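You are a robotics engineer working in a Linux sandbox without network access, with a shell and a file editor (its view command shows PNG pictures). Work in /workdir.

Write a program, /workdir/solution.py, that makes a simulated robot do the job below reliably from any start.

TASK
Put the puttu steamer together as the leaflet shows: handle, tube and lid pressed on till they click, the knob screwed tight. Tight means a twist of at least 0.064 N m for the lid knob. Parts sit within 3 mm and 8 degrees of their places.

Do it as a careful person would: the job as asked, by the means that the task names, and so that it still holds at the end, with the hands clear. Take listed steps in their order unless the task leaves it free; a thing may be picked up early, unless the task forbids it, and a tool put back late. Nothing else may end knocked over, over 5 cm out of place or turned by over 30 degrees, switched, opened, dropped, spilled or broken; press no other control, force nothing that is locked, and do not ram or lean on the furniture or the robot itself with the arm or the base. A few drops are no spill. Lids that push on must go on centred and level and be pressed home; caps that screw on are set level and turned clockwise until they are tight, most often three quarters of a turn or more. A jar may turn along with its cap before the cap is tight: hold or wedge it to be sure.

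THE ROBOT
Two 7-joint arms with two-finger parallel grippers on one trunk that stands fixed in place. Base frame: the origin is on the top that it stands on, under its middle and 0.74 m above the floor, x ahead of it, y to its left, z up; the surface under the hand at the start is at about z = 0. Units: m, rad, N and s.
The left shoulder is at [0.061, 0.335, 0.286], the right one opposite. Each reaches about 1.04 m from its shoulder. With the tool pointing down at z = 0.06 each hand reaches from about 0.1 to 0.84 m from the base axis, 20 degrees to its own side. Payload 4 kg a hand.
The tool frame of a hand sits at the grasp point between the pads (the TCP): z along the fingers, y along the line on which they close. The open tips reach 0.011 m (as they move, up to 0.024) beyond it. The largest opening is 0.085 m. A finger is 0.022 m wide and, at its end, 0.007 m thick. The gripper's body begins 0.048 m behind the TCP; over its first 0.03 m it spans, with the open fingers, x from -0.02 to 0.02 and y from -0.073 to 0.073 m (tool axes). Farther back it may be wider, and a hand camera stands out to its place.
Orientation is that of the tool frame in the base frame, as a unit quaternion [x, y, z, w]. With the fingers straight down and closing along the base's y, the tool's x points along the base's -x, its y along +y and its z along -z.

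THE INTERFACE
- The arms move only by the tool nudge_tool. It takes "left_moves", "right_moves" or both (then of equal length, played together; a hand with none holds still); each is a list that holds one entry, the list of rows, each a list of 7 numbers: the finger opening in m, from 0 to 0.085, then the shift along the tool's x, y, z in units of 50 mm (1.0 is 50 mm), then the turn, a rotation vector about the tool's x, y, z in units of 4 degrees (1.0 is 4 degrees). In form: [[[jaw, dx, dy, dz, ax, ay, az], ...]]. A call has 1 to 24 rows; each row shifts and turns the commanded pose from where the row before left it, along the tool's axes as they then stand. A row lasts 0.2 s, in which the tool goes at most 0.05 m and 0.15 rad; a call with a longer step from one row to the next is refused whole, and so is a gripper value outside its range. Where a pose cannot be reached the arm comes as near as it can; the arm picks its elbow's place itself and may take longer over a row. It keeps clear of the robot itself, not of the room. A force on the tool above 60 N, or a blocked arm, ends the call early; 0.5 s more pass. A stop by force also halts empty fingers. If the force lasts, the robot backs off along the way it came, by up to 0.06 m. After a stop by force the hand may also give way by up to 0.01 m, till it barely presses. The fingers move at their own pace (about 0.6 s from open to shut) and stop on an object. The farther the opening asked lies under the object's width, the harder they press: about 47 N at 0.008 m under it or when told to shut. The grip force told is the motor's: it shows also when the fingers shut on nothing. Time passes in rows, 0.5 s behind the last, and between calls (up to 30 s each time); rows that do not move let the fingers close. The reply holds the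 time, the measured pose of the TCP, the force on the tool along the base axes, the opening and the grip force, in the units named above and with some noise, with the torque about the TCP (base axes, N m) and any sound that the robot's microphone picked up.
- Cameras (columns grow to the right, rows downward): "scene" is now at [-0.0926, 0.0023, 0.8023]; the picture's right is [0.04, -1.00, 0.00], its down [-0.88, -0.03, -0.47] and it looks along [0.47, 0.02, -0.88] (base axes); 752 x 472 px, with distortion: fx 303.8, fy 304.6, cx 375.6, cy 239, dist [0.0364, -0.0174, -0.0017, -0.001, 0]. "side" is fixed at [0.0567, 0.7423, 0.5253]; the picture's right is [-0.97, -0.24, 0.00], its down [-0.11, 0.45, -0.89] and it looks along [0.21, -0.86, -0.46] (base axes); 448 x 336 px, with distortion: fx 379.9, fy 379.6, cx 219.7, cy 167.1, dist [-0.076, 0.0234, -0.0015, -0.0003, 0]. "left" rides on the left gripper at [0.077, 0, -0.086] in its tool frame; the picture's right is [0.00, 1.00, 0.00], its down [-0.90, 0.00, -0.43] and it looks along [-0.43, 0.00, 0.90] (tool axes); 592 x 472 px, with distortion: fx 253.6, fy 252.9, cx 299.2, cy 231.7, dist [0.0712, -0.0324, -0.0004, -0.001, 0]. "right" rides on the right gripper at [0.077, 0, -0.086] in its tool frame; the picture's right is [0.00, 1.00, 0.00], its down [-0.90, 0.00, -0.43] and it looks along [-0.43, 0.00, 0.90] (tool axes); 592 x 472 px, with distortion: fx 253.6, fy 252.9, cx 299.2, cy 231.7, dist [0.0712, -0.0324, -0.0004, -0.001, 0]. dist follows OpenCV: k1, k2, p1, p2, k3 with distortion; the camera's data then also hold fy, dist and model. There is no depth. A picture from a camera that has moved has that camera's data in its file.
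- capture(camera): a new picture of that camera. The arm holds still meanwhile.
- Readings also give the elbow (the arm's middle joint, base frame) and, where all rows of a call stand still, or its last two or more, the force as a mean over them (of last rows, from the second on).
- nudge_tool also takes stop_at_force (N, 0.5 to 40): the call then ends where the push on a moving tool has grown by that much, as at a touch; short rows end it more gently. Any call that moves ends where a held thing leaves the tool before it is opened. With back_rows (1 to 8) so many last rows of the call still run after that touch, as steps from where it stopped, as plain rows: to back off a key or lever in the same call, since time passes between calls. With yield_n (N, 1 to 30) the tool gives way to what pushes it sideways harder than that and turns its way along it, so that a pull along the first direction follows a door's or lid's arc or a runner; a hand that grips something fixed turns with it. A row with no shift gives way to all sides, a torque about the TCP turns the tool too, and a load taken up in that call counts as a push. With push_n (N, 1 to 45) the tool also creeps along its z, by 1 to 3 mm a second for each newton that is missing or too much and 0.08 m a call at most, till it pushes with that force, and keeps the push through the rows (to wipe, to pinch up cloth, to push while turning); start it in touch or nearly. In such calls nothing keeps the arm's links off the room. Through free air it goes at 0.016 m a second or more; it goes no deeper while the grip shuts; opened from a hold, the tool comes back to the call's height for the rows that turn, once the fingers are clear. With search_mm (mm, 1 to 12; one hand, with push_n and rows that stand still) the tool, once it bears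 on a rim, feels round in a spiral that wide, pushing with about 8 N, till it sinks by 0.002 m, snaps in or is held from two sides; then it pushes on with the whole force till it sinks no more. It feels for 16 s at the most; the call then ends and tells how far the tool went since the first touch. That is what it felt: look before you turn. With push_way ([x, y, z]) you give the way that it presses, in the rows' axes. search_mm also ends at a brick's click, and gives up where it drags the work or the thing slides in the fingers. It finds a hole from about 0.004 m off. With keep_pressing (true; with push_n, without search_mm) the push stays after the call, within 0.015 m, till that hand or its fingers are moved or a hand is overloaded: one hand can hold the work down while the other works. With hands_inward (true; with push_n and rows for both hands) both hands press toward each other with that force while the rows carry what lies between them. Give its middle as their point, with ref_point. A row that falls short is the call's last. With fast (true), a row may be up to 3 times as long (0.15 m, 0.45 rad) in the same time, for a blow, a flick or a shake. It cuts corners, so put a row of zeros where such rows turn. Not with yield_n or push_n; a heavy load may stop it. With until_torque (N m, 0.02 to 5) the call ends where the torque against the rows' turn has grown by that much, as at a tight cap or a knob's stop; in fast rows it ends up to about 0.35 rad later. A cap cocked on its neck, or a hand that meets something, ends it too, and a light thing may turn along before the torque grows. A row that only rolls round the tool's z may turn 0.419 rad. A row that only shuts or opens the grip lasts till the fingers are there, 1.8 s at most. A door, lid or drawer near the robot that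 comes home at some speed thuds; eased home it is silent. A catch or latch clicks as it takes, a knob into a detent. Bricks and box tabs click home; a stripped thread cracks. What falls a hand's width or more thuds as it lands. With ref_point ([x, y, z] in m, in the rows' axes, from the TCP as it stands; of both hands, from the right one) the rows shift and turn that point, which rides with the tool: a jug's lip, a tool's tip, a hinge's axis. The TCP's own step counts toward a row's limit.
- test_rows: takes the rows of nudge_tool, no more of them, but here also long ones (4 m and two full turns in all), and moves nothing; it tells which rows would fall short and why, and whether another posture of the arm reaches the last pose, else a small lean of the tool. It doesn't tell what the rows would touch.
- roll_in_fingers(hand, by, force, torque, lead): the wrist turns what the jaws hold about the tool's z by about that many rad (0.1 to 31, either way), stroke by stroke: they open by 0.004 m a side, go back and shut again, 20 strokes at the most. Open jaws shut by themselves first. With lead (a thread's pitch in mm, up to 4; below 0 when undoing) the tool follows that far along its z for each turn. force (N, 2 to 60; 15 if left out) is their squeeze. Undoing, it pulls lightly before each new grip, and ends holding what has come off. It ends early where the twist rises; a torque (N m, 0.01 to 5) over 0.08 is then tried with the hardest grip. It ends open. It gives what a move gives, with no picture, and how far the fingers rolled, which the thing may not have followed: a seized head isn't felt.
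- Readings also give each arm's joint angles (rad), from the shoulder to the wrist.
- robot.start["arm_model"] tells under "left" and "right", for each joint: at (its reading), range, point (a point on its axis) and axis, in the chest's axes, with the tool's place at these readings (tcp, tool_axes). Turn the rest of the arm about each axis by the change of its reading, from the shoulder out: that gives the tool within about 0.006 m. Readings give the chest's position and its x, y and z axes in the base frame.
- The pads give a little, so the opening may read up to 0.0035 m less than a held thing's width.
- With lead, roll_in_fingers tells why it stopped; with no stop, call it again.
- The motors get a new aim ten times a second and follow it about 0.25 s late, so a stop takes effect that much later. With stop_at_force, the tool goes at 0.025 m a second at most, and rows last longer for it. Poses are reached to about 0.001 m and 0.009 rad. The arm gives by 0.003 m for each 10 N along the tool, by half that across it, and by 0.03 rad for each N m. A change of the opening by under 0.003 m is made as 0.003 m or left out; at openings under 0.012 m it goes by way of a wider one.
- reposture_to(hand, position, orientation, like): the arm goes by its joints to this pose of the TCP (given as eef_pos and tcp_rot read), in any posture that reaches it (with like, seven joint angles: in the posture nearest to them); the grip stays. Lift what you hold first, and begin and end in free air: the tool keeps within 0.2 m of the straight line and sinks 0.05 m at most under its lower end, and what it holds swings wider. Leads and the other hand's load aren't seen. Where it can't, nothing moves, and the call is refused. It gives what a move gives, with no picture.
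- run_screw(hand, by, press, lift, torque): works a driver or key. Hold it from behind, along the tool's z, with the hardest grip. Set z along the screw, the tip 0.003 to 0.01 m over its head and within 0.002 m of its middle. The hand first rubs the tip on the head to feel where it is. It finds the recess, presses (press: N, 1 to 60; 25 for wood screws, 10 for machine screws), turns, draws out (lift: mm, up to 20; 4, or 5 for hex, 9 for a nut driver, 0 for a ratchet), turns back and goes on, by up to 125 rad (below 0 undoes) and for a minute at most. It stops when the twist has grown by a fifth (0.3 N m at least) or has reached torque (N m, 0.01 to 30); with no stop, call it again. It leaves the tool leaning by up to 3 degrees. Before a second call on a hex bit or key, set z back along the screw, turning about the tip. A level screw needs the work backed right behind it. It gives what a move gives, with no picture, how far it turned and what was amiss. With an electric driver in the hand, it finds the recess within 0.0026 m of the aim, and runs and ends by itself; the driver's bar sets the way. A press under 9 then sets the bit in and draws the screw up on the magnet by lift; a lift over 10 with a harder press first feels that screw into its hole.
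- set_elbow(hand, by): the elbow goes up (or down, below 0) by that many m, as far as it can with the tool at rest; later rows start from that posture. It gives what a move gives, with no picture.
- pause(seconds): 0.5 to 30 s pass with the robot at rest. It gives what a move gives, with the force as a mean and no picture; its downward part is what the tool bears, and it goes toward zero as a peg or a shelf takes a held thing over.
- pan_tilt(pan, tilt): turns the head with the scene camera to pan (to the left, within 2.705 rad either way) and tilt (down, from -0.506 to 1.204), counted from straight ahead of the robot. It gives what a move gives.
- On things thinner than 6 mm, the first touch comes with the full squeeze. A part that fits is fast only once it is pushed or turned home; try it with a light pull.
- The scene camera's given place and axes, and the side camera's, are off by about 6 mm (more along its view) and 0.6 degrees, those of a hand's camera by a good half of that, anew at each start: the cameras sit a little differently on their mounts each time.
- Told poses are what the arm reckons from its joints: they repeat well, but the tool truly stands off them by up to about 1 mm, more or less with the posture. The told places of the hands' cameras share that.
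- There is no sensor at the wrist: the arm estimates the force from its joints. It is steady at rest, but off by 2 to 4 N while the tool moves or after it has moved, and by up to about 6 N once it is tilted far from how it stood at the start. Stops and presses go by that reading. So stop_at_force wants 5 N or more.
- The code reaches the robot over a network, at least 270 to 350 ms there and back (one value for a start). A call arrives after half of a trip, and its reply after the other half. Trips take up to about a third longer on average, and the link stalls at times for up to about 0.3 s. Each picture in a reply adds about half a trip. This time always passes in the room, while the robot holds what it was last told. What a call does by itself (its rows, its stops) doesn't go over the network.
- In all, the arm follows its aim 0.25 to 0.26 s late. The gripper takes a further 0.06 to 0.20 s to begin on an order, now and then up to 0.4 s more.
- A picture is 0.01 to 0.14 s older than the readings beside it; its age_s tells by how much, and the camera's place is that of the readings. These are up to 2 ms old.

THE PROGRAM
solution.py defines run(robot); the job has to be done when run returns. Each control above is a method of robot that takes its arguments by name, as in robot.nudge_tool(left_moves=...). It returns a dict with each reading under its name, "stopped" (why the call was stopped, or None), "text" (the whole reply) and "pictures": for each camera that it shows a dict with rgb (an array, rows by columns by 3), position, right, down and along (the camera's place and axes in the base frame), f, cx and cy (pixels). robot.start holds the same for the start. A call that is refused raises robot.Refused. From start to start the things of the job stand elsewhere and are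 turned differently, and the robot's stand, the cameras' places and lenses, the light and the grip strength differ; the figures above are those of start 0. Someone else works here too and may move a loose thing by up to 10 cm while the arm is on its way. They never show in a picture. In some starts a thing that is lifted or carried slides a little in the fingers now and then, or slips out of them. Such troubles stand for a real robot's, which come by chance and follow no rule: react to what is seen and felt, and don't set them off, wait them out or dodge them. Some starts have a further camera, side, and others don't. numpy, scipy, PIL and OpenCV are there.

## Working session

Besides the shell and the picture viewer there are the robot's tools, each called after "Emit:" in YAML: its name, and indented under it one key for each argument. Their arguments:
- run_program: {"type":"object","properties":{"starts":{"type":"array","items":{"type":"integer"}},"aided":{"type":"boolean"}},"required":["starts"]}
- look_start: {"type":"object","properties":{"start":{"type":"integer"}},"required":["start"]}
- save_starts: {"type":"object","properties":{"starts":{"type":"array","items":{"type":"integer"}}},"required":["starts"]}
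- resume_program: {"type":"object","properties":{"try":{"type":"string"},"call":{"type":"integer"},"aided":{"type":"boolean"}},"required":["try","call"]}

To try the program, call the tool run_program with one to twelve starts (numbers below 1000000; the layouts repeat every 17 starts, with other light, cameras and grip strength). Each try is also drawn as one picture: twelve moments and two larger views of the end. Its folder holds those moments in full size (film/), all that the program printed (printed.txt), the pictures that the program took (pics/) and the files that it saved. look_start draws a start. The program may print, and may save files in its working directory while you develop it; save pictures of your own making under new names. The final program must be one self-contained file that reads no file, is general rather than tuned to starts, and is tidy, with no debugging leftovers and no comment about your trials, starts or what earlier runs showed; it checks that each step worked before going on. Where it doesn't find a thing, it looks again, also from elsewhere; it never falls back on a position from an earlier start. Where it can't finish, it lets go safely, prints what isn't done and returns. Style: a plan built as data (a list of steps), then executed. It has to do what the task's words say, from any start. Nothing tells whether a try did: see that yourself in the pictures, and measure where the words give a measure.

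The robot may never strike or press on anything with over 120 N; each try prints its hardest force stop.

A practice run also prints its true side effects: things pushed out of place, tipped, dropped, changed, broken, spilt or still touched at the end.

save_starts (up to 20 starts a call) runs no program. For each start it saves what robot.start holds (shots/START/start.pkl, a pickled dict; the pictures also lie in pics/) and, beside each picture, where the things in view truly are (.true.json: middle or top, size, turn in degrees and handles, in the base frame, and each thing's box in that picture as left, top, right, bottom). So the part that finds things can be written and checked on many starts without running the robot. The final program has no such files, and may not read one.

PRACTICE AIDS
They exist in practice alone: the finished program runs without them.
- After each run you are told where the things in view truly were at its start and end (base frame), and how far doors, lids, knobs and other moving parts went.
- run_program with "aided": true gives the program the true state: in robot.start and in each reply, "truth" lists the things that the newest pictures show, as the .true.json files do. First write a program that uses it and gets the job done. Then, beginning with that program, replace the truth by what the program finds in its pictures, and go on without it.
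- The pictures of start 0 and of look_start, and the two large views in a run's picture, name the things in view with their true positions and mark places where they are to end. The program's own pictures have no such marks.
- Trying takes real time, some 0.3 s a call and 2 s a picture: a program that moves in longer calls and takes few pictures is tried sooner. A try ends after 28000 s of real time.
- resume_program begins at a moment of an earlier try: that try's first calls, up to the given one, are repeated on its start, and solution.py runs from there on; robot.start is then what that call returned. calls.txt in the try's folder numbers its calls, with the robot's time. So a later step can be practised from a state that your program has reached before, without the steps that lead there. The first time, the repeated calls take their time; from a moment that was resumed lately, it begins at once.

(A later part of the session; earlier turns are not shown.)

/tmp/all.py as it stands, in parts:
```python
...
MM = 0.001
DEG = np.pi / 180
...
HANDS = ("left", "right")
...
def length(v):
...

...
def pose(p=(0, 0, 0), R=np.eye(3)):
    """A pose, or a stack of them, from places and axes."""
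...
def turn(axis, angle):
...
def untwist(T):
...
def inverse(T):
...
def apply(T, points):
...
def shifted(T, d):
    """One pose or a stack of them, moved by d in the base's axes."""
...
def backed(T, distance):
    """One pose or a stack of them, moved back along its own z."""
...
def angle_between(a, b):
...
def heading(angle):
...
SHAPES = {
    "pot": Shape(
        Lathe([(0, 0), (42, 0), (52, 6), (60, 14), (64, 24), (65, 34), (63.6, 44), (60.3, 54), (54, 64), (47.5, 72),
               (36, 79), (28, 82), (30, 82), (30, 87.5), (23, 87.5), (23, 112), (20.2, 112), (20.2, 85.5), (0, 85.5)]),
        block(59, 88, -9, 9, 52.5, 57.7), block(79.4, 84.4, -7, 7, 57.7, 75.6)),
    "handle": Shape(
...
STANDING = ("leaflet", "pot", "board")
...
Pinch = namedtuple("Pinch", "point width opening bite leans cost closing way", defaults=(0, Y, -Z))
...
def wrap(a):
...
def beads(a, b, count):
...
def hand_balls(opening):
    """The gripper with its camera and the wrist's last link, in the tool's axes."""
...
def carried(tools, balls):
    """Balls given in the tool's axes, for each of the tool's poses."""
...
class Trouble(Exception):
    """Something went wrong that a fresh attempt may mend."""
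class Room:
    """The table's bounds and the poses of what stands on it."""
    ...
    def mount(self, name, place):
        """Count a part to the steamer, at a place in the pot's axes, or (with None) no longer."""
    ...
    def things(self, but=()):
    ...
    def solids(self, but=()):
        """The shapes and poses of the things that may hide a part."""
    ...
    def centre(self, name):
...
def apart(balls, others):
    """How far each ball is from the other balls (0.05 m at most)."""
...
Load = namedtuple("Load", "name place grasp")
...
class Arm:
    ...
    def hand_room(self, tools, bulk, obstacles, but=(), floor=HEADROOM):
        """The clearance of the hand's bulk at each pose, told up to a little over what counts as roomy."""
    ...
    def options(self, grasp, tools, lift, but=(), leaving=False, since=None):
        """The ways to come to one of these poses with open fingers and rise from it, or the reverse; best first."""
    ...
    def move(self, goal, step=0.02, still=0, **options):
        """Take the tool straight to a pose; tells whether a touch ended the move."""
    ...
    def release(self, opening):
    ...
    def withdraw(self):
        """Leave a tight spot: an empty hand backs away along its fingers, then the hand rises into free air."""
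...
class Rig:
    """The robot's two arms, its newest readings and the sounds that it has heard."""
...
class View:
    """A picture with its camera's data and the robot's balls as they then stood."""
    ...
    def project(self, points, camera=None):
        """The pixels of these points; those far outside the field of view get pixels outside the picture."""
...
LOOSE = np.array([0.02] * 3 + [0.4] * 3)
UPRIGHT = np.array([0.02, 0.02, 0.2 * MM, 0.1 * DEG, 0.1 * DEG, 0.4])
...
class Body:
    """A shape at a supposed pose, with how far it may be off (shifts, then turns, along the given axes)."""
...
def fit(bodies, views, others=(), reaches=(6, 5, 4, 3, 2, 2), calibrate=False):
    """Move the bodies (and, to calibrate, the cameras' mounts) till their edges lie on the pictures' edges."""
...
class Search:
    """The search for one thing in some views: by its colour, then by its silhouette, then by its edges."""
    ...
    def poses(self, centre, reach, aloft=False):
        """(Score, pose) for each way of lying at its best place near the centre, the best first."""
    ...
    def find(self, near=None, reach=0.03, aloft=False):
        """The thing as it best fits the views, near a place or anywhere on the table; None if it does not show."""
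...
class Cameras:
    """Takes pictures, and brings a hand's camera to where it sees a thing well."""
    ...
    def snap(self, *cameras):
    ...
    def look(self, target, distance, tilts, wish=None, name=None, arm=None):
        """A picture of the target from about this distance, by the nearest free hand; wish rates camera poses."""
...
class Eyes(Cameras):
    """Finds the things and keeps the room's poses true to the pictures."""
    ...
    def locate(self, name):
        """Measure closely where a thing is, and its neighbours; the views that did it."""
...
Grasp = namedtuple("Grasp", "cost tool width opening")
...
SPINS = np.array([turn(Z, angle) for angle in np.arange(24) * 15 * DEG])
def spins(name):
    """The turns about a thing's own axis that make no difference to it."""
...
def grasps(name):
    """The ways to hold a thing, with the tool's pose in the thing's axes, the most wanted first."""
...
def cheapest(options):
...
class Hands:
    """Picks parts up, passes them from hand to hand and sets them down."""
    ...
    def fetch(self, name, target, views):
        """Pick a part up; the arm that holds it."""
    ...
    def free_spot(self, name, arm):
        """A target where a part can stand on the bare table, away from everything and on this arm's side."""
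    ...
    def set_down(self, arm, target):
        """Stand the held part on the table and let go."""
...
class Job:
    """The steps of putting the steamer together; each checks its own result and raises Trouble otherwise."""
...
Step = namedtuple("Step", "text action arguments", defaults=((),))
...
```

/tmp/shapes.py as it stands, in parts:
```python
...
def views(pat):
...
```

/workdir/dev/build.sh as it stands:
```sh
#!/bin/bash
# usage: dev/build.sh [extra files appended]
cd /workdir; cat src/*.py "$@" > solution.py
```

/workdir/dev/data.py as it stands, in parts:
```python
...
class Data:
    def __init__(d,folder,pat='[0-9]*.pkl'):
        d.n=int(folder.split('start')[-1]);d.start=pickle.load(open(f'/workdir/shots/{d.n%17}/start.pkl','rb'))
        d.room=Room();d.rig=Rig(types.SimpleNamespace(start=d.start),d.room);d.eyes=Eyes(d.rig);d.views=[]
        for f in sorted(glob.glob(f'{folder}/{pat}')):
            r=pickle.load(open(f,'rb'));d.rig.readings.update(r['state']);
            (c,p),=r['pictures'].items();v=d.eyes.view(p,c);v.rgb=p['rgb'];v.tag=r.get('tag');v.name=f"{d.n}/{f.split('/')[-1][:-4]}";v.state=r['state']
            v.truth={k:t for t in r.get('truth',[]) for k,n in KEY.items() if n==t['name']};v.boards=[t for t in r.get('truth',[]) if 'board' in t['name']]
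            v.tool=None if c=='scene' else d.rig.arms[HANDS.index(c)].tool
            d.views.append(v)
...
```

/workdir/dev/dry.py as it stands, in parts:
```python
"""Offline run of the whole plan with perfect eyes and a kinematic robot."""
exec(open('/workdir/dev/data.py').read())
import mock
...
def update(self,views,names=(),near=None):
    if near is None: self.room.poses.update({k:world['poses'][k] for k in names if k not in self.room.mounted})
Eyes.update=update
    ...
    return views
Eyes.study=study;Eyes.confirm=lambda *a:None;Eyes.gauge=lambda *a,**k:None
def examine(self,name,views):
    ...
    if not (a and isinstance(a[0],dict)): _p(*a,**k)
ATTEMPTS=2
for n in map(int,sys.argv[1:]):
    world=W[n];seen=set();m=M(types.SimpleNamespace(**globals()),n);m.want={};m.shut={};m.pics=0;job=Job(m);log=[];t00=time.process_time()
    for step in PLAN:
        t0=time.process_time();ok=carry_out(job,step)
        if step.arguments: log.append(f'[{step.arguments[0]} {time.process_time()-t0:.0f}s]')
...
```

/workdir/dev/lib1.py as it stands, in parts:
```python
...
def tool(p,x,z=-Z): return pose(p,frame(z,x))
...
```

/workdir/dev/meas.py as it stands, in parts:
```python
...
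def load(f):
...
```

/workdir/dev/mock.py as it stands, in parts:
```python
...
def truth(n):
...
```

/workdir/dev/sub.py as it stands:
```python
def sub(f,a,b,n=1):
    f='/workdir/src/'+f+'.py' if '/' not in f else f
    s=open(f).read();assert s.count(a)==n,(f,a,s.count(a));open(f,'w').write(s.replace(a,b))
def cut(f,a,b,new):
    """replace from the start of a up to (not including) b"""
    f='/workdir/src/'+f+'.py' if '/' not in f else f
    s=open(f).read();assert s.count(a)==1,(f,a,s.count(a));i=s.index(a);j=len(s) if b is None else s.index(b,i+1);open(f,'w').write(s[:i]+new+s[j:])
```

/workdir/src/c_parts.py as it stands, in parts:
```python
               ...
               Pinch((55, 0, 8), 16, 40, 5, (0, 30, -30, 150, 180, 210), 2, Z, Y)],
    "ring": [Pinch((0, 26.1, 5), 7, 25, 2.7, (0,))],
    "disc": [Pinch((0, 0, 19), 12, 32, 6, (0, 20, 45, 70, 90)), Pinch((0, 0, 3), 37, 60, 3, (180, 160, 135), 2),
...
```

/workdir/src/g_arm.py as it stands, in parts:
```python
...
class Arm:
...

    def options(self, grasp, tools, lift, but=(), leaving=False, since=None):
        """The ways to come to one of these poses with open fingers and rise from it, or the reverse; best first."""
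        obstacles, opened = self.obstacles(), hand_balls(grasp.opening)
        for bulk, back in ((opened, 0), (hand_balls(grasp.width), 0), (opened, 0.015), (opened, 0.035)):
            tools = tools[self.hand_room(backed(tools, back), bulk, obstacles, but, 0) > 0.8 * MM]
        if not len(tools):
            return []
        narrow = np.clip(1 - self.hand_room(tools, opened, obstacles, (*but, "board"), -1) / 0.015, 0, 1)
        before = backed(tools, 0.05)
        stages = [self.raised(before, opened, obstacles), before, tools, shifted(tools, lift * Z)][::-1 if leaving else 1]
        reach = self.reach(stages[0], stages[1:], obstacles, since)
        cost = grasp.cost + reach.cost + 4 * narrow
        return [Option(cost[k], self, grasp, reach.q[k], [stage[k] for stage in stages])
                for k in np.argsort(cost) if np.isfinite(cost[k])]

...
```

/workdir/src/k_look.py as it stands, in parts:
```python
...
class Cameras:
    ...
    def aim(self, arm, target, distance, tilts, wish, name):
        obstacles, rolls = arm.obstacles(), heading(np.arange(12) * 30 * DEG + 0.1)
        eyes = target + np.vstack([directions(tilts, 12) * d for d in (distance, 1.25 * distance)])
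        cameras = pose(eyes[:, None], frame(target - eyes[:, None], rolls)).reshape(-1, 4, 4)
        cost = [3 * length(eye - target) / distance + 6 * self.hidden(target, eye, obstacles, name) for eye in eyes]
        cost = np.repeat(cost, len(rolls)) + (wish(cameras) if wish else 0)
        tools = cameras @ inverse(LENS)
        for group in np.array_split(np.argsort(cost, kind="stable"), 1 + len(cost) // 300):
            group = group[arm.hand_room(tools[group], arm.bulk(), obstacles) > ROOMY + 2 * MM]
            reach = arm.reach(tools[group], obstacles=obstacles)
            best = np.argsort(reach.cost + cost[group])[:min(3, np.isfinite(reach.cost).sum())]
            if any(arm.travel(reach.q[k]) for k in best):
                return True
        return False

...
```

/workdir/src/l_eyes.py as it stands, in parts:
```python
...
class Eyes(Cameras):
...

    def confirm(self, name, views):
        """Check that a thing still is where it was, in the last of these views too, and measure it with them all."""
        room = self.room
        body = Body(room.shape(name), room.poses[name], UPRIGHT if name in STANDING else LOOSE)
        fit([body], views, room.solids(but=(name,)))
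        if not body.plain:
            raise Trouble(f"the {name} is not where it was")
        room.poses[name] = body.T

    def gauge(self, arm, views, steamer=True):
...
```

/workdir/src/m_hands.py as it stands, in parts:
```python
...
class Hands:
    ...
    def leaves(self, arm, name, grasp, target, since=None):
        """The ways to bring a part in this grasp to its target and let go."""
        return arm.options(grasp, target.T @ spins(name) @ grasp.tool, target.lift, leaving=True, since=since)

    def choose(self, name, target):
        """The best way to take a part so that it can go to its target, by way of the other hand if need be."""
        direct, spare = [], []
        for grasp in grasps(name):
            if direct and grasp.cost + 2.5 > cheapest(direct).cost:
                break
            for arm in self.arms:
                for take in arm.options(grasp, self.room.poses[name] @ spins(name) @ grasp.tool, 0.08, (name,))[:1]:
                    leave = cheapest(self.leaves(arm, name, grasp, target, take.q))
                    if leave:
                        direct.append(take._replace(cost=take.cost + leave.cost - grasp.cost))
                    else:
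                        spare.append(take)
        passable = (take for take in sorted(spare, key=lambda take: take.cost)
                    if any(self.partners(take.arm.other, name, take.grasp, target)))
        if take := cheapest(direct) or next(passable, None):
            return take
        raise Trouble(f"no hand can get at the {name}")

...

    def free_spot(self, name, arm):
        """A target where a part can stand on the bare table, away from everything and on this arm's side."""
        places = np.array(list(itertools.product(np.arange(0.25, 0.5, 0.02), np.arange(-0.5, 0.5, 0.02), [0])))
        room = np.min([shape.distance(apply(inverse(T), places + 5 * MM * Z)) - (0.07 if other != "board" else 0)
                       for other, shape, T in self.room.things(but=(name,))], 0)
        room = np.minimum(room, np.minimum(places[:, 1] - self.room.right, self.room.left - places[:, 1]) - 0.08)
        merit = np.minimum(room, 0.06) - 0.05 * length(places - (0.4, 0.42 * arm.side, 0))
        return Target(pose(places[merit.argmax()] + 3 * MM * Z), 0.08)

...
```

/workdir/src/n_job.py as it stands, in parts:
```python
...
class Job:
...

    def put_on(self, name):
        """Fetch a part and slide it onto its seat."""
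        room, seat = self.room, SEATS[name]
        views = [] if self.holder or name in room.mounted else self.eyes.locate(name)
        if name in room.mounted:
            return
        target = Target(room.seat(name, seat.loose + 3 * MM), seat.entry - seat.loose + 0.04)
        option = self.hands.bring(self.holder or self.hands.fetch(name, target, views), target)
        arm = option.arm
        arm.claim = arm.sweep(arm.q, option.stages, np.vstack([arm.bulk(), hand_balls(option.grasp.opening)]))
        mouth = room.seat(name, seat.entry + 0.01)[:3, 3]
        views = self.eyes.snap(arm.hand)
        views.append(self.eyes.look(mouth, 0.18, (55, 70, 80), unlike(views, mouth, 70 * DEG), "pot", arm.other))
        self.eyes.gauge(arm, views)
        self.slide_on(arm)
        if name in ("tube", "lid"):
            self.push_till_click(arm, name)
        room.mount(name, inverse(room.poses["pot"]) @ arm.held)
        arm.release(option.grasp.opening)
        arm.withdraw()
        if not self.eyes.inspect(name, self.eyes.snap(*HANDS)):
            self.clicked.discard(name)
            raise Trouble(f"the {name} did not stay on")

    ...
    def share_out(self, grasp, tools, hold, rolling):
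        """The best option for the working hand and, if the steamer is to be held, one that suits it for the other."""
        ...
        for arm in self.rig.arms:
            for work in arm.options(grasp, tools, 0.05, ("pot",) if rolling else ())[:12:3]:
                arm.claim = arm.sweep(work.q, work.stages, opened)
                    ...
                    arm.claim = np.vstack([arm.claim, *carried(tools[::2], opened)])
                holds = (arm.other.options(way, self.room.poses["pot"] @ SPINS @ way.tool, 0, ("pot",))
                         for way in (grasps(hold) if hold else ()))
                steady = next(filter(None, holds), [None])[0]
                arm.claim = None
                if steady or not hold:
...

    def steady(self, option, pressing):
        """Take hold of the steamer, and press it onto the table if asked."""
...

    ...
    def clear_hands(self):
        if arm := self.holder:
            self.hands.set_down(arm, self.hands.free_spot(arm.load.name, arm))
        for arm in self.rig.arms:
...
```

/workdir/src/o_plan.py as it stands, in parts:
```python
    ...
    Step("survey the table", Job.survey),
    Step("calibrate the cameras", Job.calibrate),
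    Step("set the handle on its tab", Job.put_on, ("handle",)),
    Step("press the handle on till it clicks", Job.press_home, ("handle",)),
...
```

```bash
cd /workdir; export OMP_NUM_THREADS=1 OPENBLAS_NUM_THREADS=1
PYTHONPATH=dev python - <<'E'
from sub import *
sub('g_arm','''    def options(self, grasp, tools, lift, but=(), leaving=False, since=None):
        """The ways to come to one of these poses with open fingers and rise from it, or the reverse; best first."""
        obstacles, opened = self.obstacles(), hand_balls(grasp.opening)
        for bulk, back in ((opened, 0), (hand_balls(grasp.width), 0), (opened, 0.015), (opened, 0.035)):
            tools = tools[self.hand_room(backed(tools, back), bulk, obstacles, but, 0) > 0.8 * MM]
''','''    def options(self, grasp, tools, onward, but=(), leaving=False, since=None):
        """The ways to come to one of these poses with open fingers and make a motion, or the reverse; best first."""
        obstacles, opened, shut = self.obstacles(), hand_balls(grasp.opening), hand_balls(grasp.width)
        for bulk, back in ((opened, 0), (shut, 0), (opened, 0.015), (opened, 0.035)):
            tools = tools[self.hand_room(backed(tools, back), bulk, obstacles, but, 0) > 0.8 * MM]
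        tools = tools[self.hand_room(onward @ tools, shut, obstacles, but, 0) > 0.8 * MM]
''')
sub('g_arm','before, tools, shifted(tools, lift * Z)]','before, tools, onward @ tools]')
sub('m_hands','''@ grasp.tool, target.lift, leaving=True''','''@ grasp.tool, pose(target.lift * Z), leaving=True''')
sub('m_hands','''                for take in arm.options(grasp, self.room.poses[name] @ spins(name) @ grasp.tool, 0.08, (name,))[:1]:
''','''                tools = self.room.poses[name] @ spins(name) @ grasp.tool
                for take in arm.options(grasp, tools, pose(0.08 * Z), (name,))[:1]:
''')
sub('n_job','arm.options(grasp, tools, 0.05, ','arm.options(grasp, tools, pose(0.05 * Z), ')
sub('n_job','''                holds = (arm.other.options(way, self.room.poses["pot"] @ SPINS @ way.tool, 0, ("pot",))
                         for way in (grasps(hold) if hold else ()))
                steady = next(filter(None, holds), [None])[0]
''','''                steady = hold and self.hold_on(hold, [arm.other])
''')
sub('n_job','''    def steady(self, option, pressing):''','''    def hold_on(self, hold, arms, onward=np.eye(4)):
        """The best option for one of these arms to hold the steamer and make a motion with it, or None."""
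        for way in grasps(hold):
            tools = self.room.poses["pot"] @ SPINS @ way.tool
            if best := cheapest([option for arm in arms for option in arm.options(way, tools, onward, ("pot",))]):
                return best
        return None

    def steady(self, option, pressing=False):''')
sub('n_job','''    def put_on(self, name):''','''    def secure(self, name):
        """Stand a part up on the bare table if it rocks or rolls where it lies."""
        if not self.holder:
            if name not in self.room.poses or not self.eyes.stirs(name):
                return
            self.eyes.spot(name, self.eyes.look(self.room.centre(name), 0.22, (10, 25), name=name))
        target = self.hands.free_spot(name, self.holder.held[:3, 3] if self.holder else self.room.centre(name))
        self.hands.set_down(self.holder or self.hands.fetch(name, target, []), target)

    def roomy_turn(self):
        """The least turn of the pot after which its handle will crowd neither the robot nor the other things."""
        room, angles = self.room, np.arange(-180, 180, 5) * DEG
        taken = [np.c_[apply(T, shape.points), np.zeros(len(shape.points))]
                 for _, shape, T in room.things(but=("pot", "board", "handle"))]
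        taken = np.vstack([self.rig.fixed, *taken])
        taken = taken[taken[:, 2] < 0.2] * (1, 1, 0, 1)
        handles = room.poses["pot"] @ np.array([turn(Z, angle) for angle in angles])
        handles = carried(handles, beads((0.085, 0, 0, 0.012), (0.175, 0, 0, 0.012), 5))
        cramped = 0.045 - apart(handles, taken).min(1)
        behind = 0.17 - handles[:, -1, 0]
        return angles[np.argmin(np.maximum(cramped, 0) / 0.01 + np.maximum(behind, 0) / 0.04 + abs(angles))]

    def make_room(self):
        """Turn the pot on the spot, if its handle would otherwise be in the way."""
        for _ in range(5):
            angle, pot = np.clip(self.roomy_turn(), -50 * DEG, 50 * DEG), self.room.poses["pot"]
            if abs(angle) < 12 * DEG:
                return
            onward = pot @ turn(Z, angle) @ inverse(pot)
            if not (option := self.hold_on("neck", self.rig.arms, onward)):
                raise Trouble("no hand can turn the pot")
            try:
                self.steady(option)
                option.arm.move(onward @ option.arm.tool)
                self.room.poses["pot"] = onward @ pot
            finally:
                option.arm.release(option.grasp.opening)
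                option.arm.withdraw()
            self.eyes.locate("pot")

    def put_on(self, name):''')
sub('n_job','self.hands.free_spot(arm.load.name, arm))','self.hands.free_spot(arm.load.name, arm.held[:3, 3]))')
sub('m_hands','''    def free_spot(self, name, arm):
        """A target where a part can stand on the bare table, away from everything and on this arm's side."""''','''    def free_spot(self, name, near):
        """A target where a part can stand on the bare table, away from everything and on this place's side."""''')
sub('m_hands','(0.4, 0.42 * arm.side, 0)','(0.4, np.copysign(0.42, near[1]), 0)')
sub('o_plan','''    Step("calibrate the cameras", Job.calibrate),
''','''    Step("keep the tube from rolling away", Job.secure, ("tube",)),
    Step("calibrate the cameras", Job.calibrate),
    Step("make room for the handle", Job.make_room),
''')
sub('c_parts','2.7, (0,))]','2.7, (0, 20))]')
sub('k_look','for d in (distance, 1.25 * distance)]','for d in distance * np.array([1, 1.25, 1.6])]')
sub('l_eyes','''    def confirm(self, name, views):
        """Check that a thing still is where it was, in the last of these views too, and measure it with them all."""
        room = self.room
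        body = Body(room.shape(name), room.poses[name], UPRIGHT if name in STANDING else LOOSE)
        fit([body], views, room.solids(but=(name,)))
        if not body.plain:
            raise Trouble(f"the {name} is not where it was")
        room.poses[name] = body.T
''','''    def stirs(self, name):
        """Whether a thing moves by itself, as the scene camera sees it in a few pictures in a row."""
        room, pixels = self.room, []
        for view in self.snap(*["scene"] * 5):
            body = Body(SHAPES[name], room.poses[name])
            fit([body], [view], room.solids(but=(name,)), (3, 2, 2))
            pixels.append(view.project(body.centre))
        return length(np.ptp(pixels, axis=0)) > 0.6

    def spot(self, name, view, within=0.04):
        """Find a thing by one view alone, close to where it was."""
        place = self.room.centre(name)
        body = Search(self.room, name, [view]).find(place, 0.04)
        if not (body and body.plain and length(body.centre - place) < within):
            raise Trouble(f"the {name} is not where it was")
        self.room.poses[name] = body.T

    def confirm(self, name, views):
        """Check that a thing still is where it was, in the last of these views too, and measure it with them all."""
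        room = self.room
        body = Body(room.shape(name), room.poses[name], UPRIGHT if name in STANDING else LOOSE)
        fit([body], views, room.solids(but=(name,)))
        if body.plain:
            room.poses[name] = body.T
        elif len(views) == 1 and name != "pot":
            self.spot(name, views[0], 0.015)
        else:
            raise Trouble(f"the {name} is not where it was")
''')
sub('dev/dry.py','Eyes.study=study;','Eyes.study=study;Eyes.stirs=lambda s,k:n==6;Eyes.spot=lambda *a:None;')
sub('dev/dry.py',"self.room.poses.update({k:world['poses'][k] for k in names if k not in self.room.mounted})","self.room.poses.update({k:world['poses'][k] for k in names if k not in self.room.mounted and k not in self.room.poses})")
sub('dev/dry.py',"ATTEMPTS=2","""ATTEMPTS=2
_r=Job.roomy_turn
def roomy(s):
    a=_r(s);log.append(f'turn{a/DEG:.0f}');return a
Job.roomy_turn=roomy""")
E
(timeout 560 python dev/dry.py 4 13 9 1 8 14 16 0 2 > /tmp/dryA.txt 2>&1 &) ; timeout 560 python dev/dry.py 5 12 3 6 7 10 11 15 > /tmp/dryB.txt 2>&1; sleep 20; cat /tmp/dryA.txt /tmp/dryB.txt | sed 's/\[[a-z]* [0-2]s\]/|/g'; ls runs/025_start6/pics | head -30; cat runs/025_start6/calls.txt | head
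```

```text
4 | turn15 r:w46 lean25 tilt25 turn0 r:w21 lean45 tilt38 l:w26 lean0 tilt20 | r:w46 lean55 tilt55 | r:w7 lean20 tilt20 | | l:w12 lean20 tilt40 | l:w52 lean60 tilt38 | | r:w60 lean0 tilt0 | r:w59 lean0 tilt22 | | l:w26 lean0 tilt0 | r:w52 lean70 tilt70 l:w26 lean0 tilt0 | | calls 302 pics 119 sim 573 cpu 12
13 | turn-5 l:w26 lean20 tilt20 | l:w46 lean55 tilt55 | l:w7 lean0 tilt19 [ring 3s] | r:w12 lean0 tilt0 | l:w52 lean60 tilt39 | | r:w60 lean0 tilt0 | r:w59 lean0 tilt0 [lid 4s] | l:w26 lean0 tilt0 [knob 4s] r:w52 lean70 tilt70 l:w26 lean0 tilt0 | | calls 281 pics 112 sim 530 cpu 18
9 | turn-70 l:w46 lean25 tilt25 turn-20 l:w46 lean25 tilt25 turn0 l:w26 lean0 tilt0 [handle 6s] l:w46 lean25 tilt25 | l:w7 lean0 tilt0 | | r:w12 lean0 tilt0 | r:w52 lean60 tilt30 | | r:w60 lean0 tilt0 | l:w59 lean0 tilt0 | | l:w26 lean0 tilt0 | r:w52 lean70 tilt70 l:w26 lean0 tilt0 | | calls 310 pics 118 sim 569 cpu 18
1 | turn0 r:w26 lean20 tilt20 | r:w46 lean25 tilt25 | l:w7 lean0 tilt0 [ring 3s] | l:w12 lean0 tilt0 | l:w52 lean60 tilt33 | | r:w60 lean0 tilt11 | r:w59 lean0 tilt0 [lid 3s] | l:w15 lean180 tilt0 r:w26 lean0 tilt90 [knob 3s] l:w52 lean70 tilt70 r:w26 lean0 tilt0 | | calls 290 pics 116 sim 542 cpu 17
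8 | turn-30 r:w46 lean25 tilt25 turn0 r:w26 lean0 tilt0 | l:w46 lean55 tilt55 | l:w7 lean20 tilt4 | | l:w12 lean0 tilt0 | l:w52 lean60 tilt33 | | r:w60 lean0 tilt0 [sleeve 3s] r:w59 lean0 tilt13 | | r:w15 lean135 tilt45 l:w26 lean0 tilt71 | r:w52 lean70 tilt70 l:w26 lean0 tilt0 | | calls 318 pics 119 sim 591 cpu 14
14 | turn0 l:w26 lean20 tilt20 | r:w46 lean25 tilt25 | l:w7 lean0 tilt0 [ring 4s] | l:w12 lean20 tilt20 | l:w52 lean25 tilt66 | | l:w60 lean0 tilt0 | l:w59 lean45 tilt26 | | r:w26 lean25 tilt39 | l:w52 lean70 tilt70 r:w26 lean0 tilt0 | | calls 279 pics 112 sim 532 cpu 16
16 | turn-25 l:w46 lean25 tilt25 turn0 l:w26 lean20 tilt13 [handle 4s] r:w46 lean55 tilt55 | r:w7 lean0 tilt0 [ring 4s] [ring 14s] l:w12 lean20 tilt26 | l:w52 lean60 tilt30 | | r:w60 lean0 tilt0 | r:w59 lean0 tilt0 | | l:w26 lean65 tilt4 | l:w52 lean70 tilt70 r:w26 lean0 tilt0 | | calls 310 pics 115 sim 600 cpu 31
0 | turn0 l:w26 lean0 tilt0 | r:w46 lean25 tilt25 | l:w7 lean0 tilt0 | | r:w12 lean0 tilt0 | l:w52 lean60 tilt35 | | r:w60 lean0 tilt0 | r:w59 lean0 tilt0 [lid 3s] | l:w26 lean0 tilt0 | r:w52 lean70 tilt70 l:w26 lean0 tilt0 | | calls 281 pics 112 sim 530 cpu 14
5 | turn-25 l:w46 lean25 tilt25 turn0 l:w26 lean0 tilt0 | l:w46 lean25 tilt25 | r:w7 lean0 tilt17 | | r:w12 lean20 tilt20 | l:w52 lean75 tilt37 | | l:w60 lean0 tilt0 [sleeve 7s] r:w59 lean45 tilt36 | | r:w26 lean0 tilt0 | l:w52 lean70 tilt70 r:w26 lean0 tilt0 | | calls 323 pics 115 sim 634 cpu 21
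12 | turn10 l:w26 lean0 tilt0 | r:w46 lean25 tilt25 | r:w7 lean0 tilt0 | | l:w12 lean20 tilt40 | l:w52 lean75 tilt24 | | l:w60 lean0 tilt0 | l:w59 lean0 tilt0 | | l:w26 lean0 tilt0 [knob 3s] l:w52 lean70 tilt70 r:w26 lean0 tilt0 | | calls 304 pics 112 sim 606 cpu 16
3 | turn0 r:w26 lean20 tilt20 | l:w46 lean25 tilt25 | l:w7 lean0 tilt0 [ring 4s] | r:w12 lean0 tilt0 | r:w52 lean60 tilt32 | | r:w60 lean25 tilt25 | r:w59 lean0 tilt0 [lid 4s] | l:w26 lean0 tilt0 | r:w52 lean70 tilt70 l:w26 lean0 tilt0 | | calls 284 pics 112 sim 546 cpu 18
6 l:w52 lean60 tilt32 | turn0 l:w26 lean0 tilt0 | r:w46 lean25 tilt25 | r:w7 lean20 tilt6 [ring 4s] | l:w12 lean0 tilt0 | r:w52 lean60 tilt60 | | r:w60 lean0 tilt0 [sleeve 4s] r:w59 lean45 tilt45 | | l:w26 lean0 tilt7 | r:w52 lean70 tilt70 l:w26 lean0 tilt0 | | calls 308 pics 114 sim 586 cpu 17
7 | turn0 l:w26 lean0 tilt11 | r:w46 lean55 tilt55 | l:w7 lean20 tilt20 | | l:w12 lean0 tilt0 | l:w52 lean60 tilt34 | | r:w60 lean0 tilt0 [sleeve 3s] r:w59 lean0 tilt19 | | l:w26 lean0 tilt0 | r:w52 lean70 tilt70 l:w26 lean0 tilt0 | | calls 259 pics 112 sim 472 cpu 12
10 | turn40 r:w46 lean25 tilt25 turn0 l:w26 lean0 tilt0 | l:w46 lean25 tilt25 | l:w7 lean20 tilt20 | | r:w12 lean0 tilt0 | l:w52 lean60 tilt34 | | r:w60 lean0 tilt20 | r:w59 lean0 tilt18 | | r:w26 lean0 tilt0 | l:w52 lean70 tilt70 r:w26 lean0 tilt0 | | calls 302 pics 115 sim 572 cpu 12
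11 | turn-20 r:w46 lean25 tilt25 turn0 l:w26 lean0 tilt0 | r:w46 lean25 tilt25 | l:w7 lean20 tilt13 | | r:w12 lean0 tilt0 | l:w52 lean75 tilt25 | | r:w60 lean0 tilt17 | r:w59 lean0 tilt0 [lid 4s] | r:w26 lean25 tilt29 | l:w52 lean70 tilt70 r:w26 lean0 tilt0 | | calls 303 pics 115 sim 584 cpu 15
15 | turn0 l:w26 lean0 tilt0 | l:w46 lean25 tilt25 | l:w7 lean20 tilt20 [ring 7s] | r:w12 lean0 tilt0 | r:w52 lean75 tilt19 | | r:w60 lean0 tilt16 | r:w59 lean0 tilt16 [lid 4s] | l:w26 lean0 tilt0 | r:w52 lean70 tilt70 l:w26 lean0 tilt0 | | calls 299 pics 112 sim 574 cpu 19
000_left.json
000_left.png
000_right.json
000_right.png
000_scene.json
000_scene.png
000_side.json
000_side.png
002_scene.json
002_scene.png
005_scene.json
005_scene.png
008_scene.json
008_scene.png
011_scene.json
011_scene.png
014_scene.json
014_scene.png
017_scene.json
017_scene.png
020_scene.json
020_scene.png
023_scene.json
023_scene.png
026_scene.json
026_scene.png
029_scene.json
029_scene.png
032_scene.json
032_scene.png
1 4.7 s pause
2 5.0 s capture
3 10.8 s pause
4 11.1 s capture
5 17.5 s pause
6 17.9 s capture
7 24.9 s pause
8 25.3 s capture
9 33.1 s pause
10 33.4 s capture
```

```bash
cd /workdir; export OMP_NUM_THREADS=1 OPENBLAS_NUM_THREADS=1; tail -1 /tmp/dryA.txt | cut -c1-400; df -h /workdir | tail -1; PYTHONPATH=dev python - <<'E'
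from sub import *
sub('c_parts','2.7, (0, 20))]','2.7, (0,)), Pinch((0, 26.1, 5), 7, 25, 2.7, (20,), 6)]')
E
cat > dev/spy.py <<'E'


# ==== practice logging only ====
import pickle, time, traceback
KEY={'pot':'puttu pot','handle':'pot handle','ring':'gasket ring','disc':'steam disc','tube':'puttu tube','sleeve':'wooden grip sleeve','lid':'tube lid','knob':'lid knob','leaflet':'puttu steamer leaflet'}
np.set_printoptions(precision=1,suppress=True,linewidth=200)
class S:
    n=0;t=0;truth={};views=[];snaps=[];depth=0;job=None;log=open('log.txt','w');replies=[];stop=None
def L(*a):
    S.log.write(f'{S.n:3d} {S.t:4.0f} '+' '*S.depth+' '.join(str(x) for x in a)+'\n');S.log.flush()
class Proxy:
    def __init__(p,r):
        p.r=r;p.Refused=r.Refused;p.start=r.start;p.note(r.start)
    def note(p,r):
        for t in r.get('truth') or []:
            for k,n in KEY.items():
                if n==t['name']: S.truth[k]=dict(t,at=S.n)
        S.t=r.get('time_s',S.t)
    def __getattr__(p,name):
        def f(**k):
            S.n+=1
            try: r=getattr(p.r,name)(**k)
            except p.Refused as e: L('REFUSED',name,str(e)[:200]);raise
            p.note(r);S.replies.append((S.n,name,k,{a:b for a,b in r.items() if a not in('pictures','truth')}))
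            extra={a:b for a,b in r.items() if not a.startswith(('left_','right_','chest','head','text','truth','pictures','time_s')) and b}
            opts={a:b for a,b in k.items() if a in('stop_at_force','push_n','search_mm','by')}
            if extra or opts:
                h=k.get('hand') or ('left' if 'left_moves' in k else 'right')
                L(' >',name,h,opts,f"z {r[h+'_eef_pos'][2]*1e3:.1f} F",np.array(r[h+'_ft_force']),f"w {r[h+'_gripper_width']*1e3:.1f}",str(extra)[:420]) if h+'_eef_pos' in r else L(name,extra)
            return r
        return f
def err(name,T):
    t=S.truth.get(name)
    if not t: return ''
    if name=='pot':
        yaw=t['yaw']*DEG;c=np.array(t['centre'])-0.0115*heading(yaw)
        return f"e{(T[:2,3]-c[:2])*1e3} yaw{wrap(np.arctan2(T[1,0],T[0,0])-yaw)/DEG:+.1f}"+('' if t['at']>=S.n-1 else '(old)')
    return f"e{(apply(T,SHAPES[name].centre)-t['centre'])*1e3} tilt {angle_between(T[:3,2],Z)/DEG:.1f}/{t['tilt']:.1f}"+('' if t['at']>=S.n-1 else '(old)')
def bname(b): return next((k for k,s in SHAPES.items() if s is b.shape),'pot')
def bdesc(b):
    if b is None: return 'None'
    n=bname(b);return f"{n} s{b.support:.2f} w{b.weakest:.2f} l{b.likeness:.2f} ev{b.evidence:.0f} lead{min(b.lead,999):.0f} @{b.centre*1e3} "+(err(n,b.T) if n in KEY and n!='leaflet' else '')
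_view=Cameras.view
def view(self,picture,camera):
    v=_view(self,picture,camera);v.index=len(S.views)
    S.views.append(dict(n=S.n,camera=camera,told=v.told,balls=np.float32(v.balls),picture={k:x for k,x in picture.items() if k!='rgb'},truth=dict(S.truth)));return v
Cameras.view=view
def pack(a):
    if isinstance(a,View): return ('view',a.index)
    if isinstance(a,Arm): return ('arm',a.hand)
    if isinstance(a,(list,tuple)) and a and isinstance(a[0],View): return ('views',[v.index for v in a])
    return a
def state():
    j=S.job;r=j.room
    return dict(n=S.n,poses=dict(r.poses),mounted=dict(r.mounted),boards=list(r.boards),table=(r.back,r.right,r.left),mounts=dict(j.eyes.mounts),truth=dict(S.truth),
        readings={k:v for k,v in j.rig.readings.items() if k not in('pictures','truth')},loads=[a.load and (a.load.name,a.load.place,tuple(a.load.grasp)) for a in j.rig.arms])
def wrapm(cls,name,after=None,snap=False,show=True):
    f=getattr(cls,name)
    def g(self,*a,**k):
        if snap: S.snaps.append(dict(state(),what=name,args=[pack(x) for x in a],kw=k,extra=(self.name,pack(self.views),self.shunned) if cls is Search else None))
        tag=f'#{len(S.snaps)-1}' if snap else ''
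        if show: L(name,tag,*[x for x in a if isinstance(x,str)],*[x.hand for x in a if isinstance(x,Arm)],f'cpu{time.process_time():.0f}')
        S.depth+=1
        try: r=f(self,*a,**k)
        except Trouble as e:
            if not getattr(e,'told',0): L('!! TROUBLE',e);e.told=1
            raise
        finally: S.depth-=1
        if after: after(self,r,tag,*a,**k)
        return r
    setattr(cls,name,g)
_fit=fit;last=[]
def fit(bodies,views,*a,**k):
    _fit(bodies,views,*a,**k);last[:]=bodies
    if S.showfit: L('.',' | '.join(bdesc(b) for b in bodies if bname(b)!='board'),len(views))
S.showfit=False
def loud(cls,name):
    f=getattr(cls,name)
    def g(*a,**k):
        old,S.showfit=S.showfit,True
        try: return f(*a,**k)
        finally: S.showfit=old
    setattr(cls,name,g)
def quiet(f):
    def g(*a,**k):
        old,S.showfit=S.showfit,False
        try: return f(*a,**k)
        finally: S.showfit=old
    return g
best_fit=quiet(best_fit)
for m in ('gauge','confirm','examine','calibrate'): loud(Eyes,m)
wrapm(Search,'find',lambda s,r,tag,*a,**k:s.name!='board' and L('find',tag,s.name,len(s.views),'->',bdesc(r)),True,False)
for m in ('gauge','confirm'): wrapm(Eyes,m,None,True)
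wrapm(Eyes,'examine',lambda s,r,tag,name,*a:L(' =',r,s.room.mounted[name][:3,3]*1e3 if r else ''),True)
wrapm(Eyes,'stirs',lambda s,r,*a:L(' =',r),True)
wrapm(Eyes,'calibrate',lambda s,r,*a:L('mounts',*[(c,untwist(T)*np.r_[[1e3]*3,[1/DEG]*3]) for c,T in s.mounts.items()]))
for m in ('locate','inspect','roam'): wrapm(Eyes,m)
wrapm(Hands,'close_on',lambda s,r,tag,arm,grasp,T:L(f'  held {arm.hand} w{arm.width*1e3:.1f}/{grasp.width*1e3:.1f} lean{angle_between(grasp.tool[:3,2],-Z)/DEG:.0f} tilt{angle_between(arm.tool[:3,2],-Z)/DEG:.0f} off',untwist(inverse(T@grasp.tool)@arm.tool)[:3]*1e3),False,False)
for m in ('hand_over','set_down'): wrapm(Hands,m)
wrapm(Hands,'choose',None,True,False)
wrapm(Job,'roomy_turn',lambda s,r,tag:L('turn',round(r/DEG)),False,False)
for m in ('recover','align'): wrapm(Job,m)
_carry=carry_out
def carry_out(job,step):
    S.job=job;L('=====',step.text,f'cpu{time.process_time():.0f}');return _carry(job,step)
_print=print
def print(*a,**k):
    L('PRINT',*a);_print(*a,**k)
_run=run
def run(robot):
    try: _run(Proxy(robot))
    except Exception: L(traceback.format_exc());raise
    finally: pickle.dump(dict(views=S.views,snaps=S.snaps,replies=S.replies,start={k:v for k,v in robot.start.items() if k!='pictures'}),open('spy.pkl','wb'))
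E
cat > dev/snap.py <<'E'
"""Rebuild the state of a spied run:  R=Run(folder); j,s,args=R.at(k)"""
exec(open('/workdir/dev/data.py').read())
from PIL import Image
class Run:
    def __init__(R,folder):
        R.folder=folder=glob.glob(f'/workdir/runs/{folder}')[-1];R.__dict__.update(pickle.load(open(folder+'/spy.pkl','rb')))
    def view(R,i,mounts):
        d=R.views[i];rgb=np.array(Image.open(f"{R.folder}/pics/{d['n']:03d}_{d['camera']}.png").convert('RGB'))
        v=View(dict(d['picture'],rgb=rgb),d['camera'],d['told'],mounts,np.float64(d['balls']));v.rgb=rgb;v.name=f"{d['n']} {d['camera']}";v.truth=d['truth'];return v
    def at(R,k):
        s=R.snaps[k];j=Job.__new__(Job);j.room=r=Room();j.rig=Rig(types.SimpleNamespace(start=R.start),r);j.eyes=Eyes(j.rig);j.hands=Hands(j.rig,j.eyes)
        j.rig.readings.update(s['readings']);r.back,r.right,r.left=s['table'];r.boards=list(s['boards']);j.eyes.mounts.update(s['mounts'])
        for n,T in s['mounted'].items(): r.mount(n,T)
        r.poses=dict(s['poses'])
        for a,l in zip(j.rig.arms,s['loads']): a.load=l and Load(l[0],l[1],Grasp(*l[2]))
        def un(a):
            if isinstance(a,tuple) and a and isinstance(a[0],str):
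                return R.view(a[1],j.eyes.mounts) if a[0]=='view' else [R.view(i,j.eyes.mounts) for i in a[1]] if a[0]=='views' else j.rig.arms[HANDS.index(a[1])]
            return a
        if s['extra']: j.search=Search(r,s['extra'][0],un(s['extra'][1]),s['extra'][2])
        return j,s,[un(a) for a in s['args']]
def desc(b): return 'None' if b is None else f"s{b.support:.2f} w{b.weakest:.2f} l{b.likeness:.2f} ev{b.evidence:.0f} @{b.centre*1e3} tilt{angle_between(b.T[:3,2],Z)/DEG:.1f}"
E
sed -i 's/^    return a$/    return tuple(a) if isinstance(a,tuple) else a/' dev/spy.py; dev/build.sh dev/spy.py; cd /tmp && python -c "
import sys;sys.path.insert(0,'/workdir');import solution"
```

```text
2 [tube 0s] turn35 r:w46 lean25 tilt25 turn0 r:w26 lean20 tilt20 [handle 1s] l:w46 lean55 tilt55 [handle 1s] l:w7 lean0 tilt0 [ring 2s] [ring 1s] l:w12 lean0 tilt0 [disc 1s] l:w52 lean90 tilt22 [tube 1s] [tube 0s] l:w60 lean0 tilt15 [sleeve 1s] l:w59 lean0 tilt0 [lid 3s] [lid 0s] r:w26 lean0 tilt0 [knob 1s] l:w52 lean70 tilt70 r:w26 lean0 tilt0 [knob 1s] | calls 293 pics 115 sim 562 cpu 15
/dev/vda        252G  2.3G   79G   3% /
```

Emit:
run_program:
  starts: [0]
  aided: true

```text
start 0: the program ran to its end; ended at 1314 s after 968 calls; force stops 0; side effects: pt handle is still touched; picture: runs/026_start0/film.png
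truly, at the start (base frame, m): puttu pot middle [0.234, -0.038, 0.056], turned -108.0 degrees; gasket ring middle [0.334, 0.18, 0.015], turned 72.0 degrees; steam disc middle [0.249, 0.257, 0.023], turned -41.0 degrees; wooden grip sleeve middle [0.435, -0.218, 0.039], turned 47.0 degrees; puttu tube middle [0.453, 0.073, 0.028], turned -77.0 degrees; tube lid middle [0.373, -0.331, 0.021], turned 37.0 degrees; lid knob middle [0.293, -0.267, 0.021], turned -111.0 degrees; pot handle middle [0.21, -0.313, 0.021], turned -178.0 degrees; puttu steamer leaflet middle [0.609, -0.179, 0.133], turned -85.0 degrees; parts board middle [0.324, -0.257, 0.005], turned -89.0 degrees; parts board middle [0.338, 0.238, 0.005], turned -93.0 degrees
truly, at the end (base frame, m): puttu pot middle [0.232, -0.039, 0.056], turned -105.0 degrees; gasket ring middle [0.334, 0.18, 0.015], turned 72.0 degrees; steam disc middle [0.249, 0.257, 0.023], turned -41.0 degrees; wooden grip sleeve middle [0.435, -0.218, 0.039], turned 47.0 degrees; puttu tube middle [0.453, 0.073, 0.028], turned -77.0 degrees; tube lid middle [0.373, -0.331, 0.021], turned 37.0 degrees; lid knob middle [0.293, -0.267, 0.021], turned -111.0 degrees; pot handle middle [0.458, 0.37, 0.54], turned 0.0 degrees; parts board middle [0.324, -0.257, 0.005], turned -89.0 degrees; puttu steamer leaflet middle [0.609, -0.179, 0.133], turned -85.0 degrees; parts board middle [0.338, 0.238, 0.005], turned -93.0 degrees
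set the handle on its tab: the handle does not go on
set the handle on its tab: the handle does not go on
set the handle on its tab: the handle does not go on
set the handle on its tab: the handle does not go on
set the handle on its tab: the handle does not go on
set the handle on its tab: the handle does not go on
set the handle on its tab: the handle does not go on
set the handle on its tab: the handle does not go on
take the hands clear: the hands cannot meet to pass the handle
take the hands clear: the hands cannot meet to pass the handle
take the hands clear: the hands cannot meet to pass the handle
take the hands clear: the hands cannot meet to pass the handle
take the hands clear: the hands cannot meet to pass the handle
take the hands clear: the hands cannot meet to pass the handle
take the hands clear: the hands cannot meet to pass the handle
take the hands clear: the hands cannot meet to pass the handle
Not done: set the handle on its tab; press the handle on till it clicks; set the gasket on the neck; push the gasket down onto its ledge; lay the steam disc on the neck; set the tube over the neck; press the tube on till it clicks; slide the sleeve onto the tube; set the lid on the tube; press the lid on till it clicks; set the knob on its stud; screw the knob tight
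```

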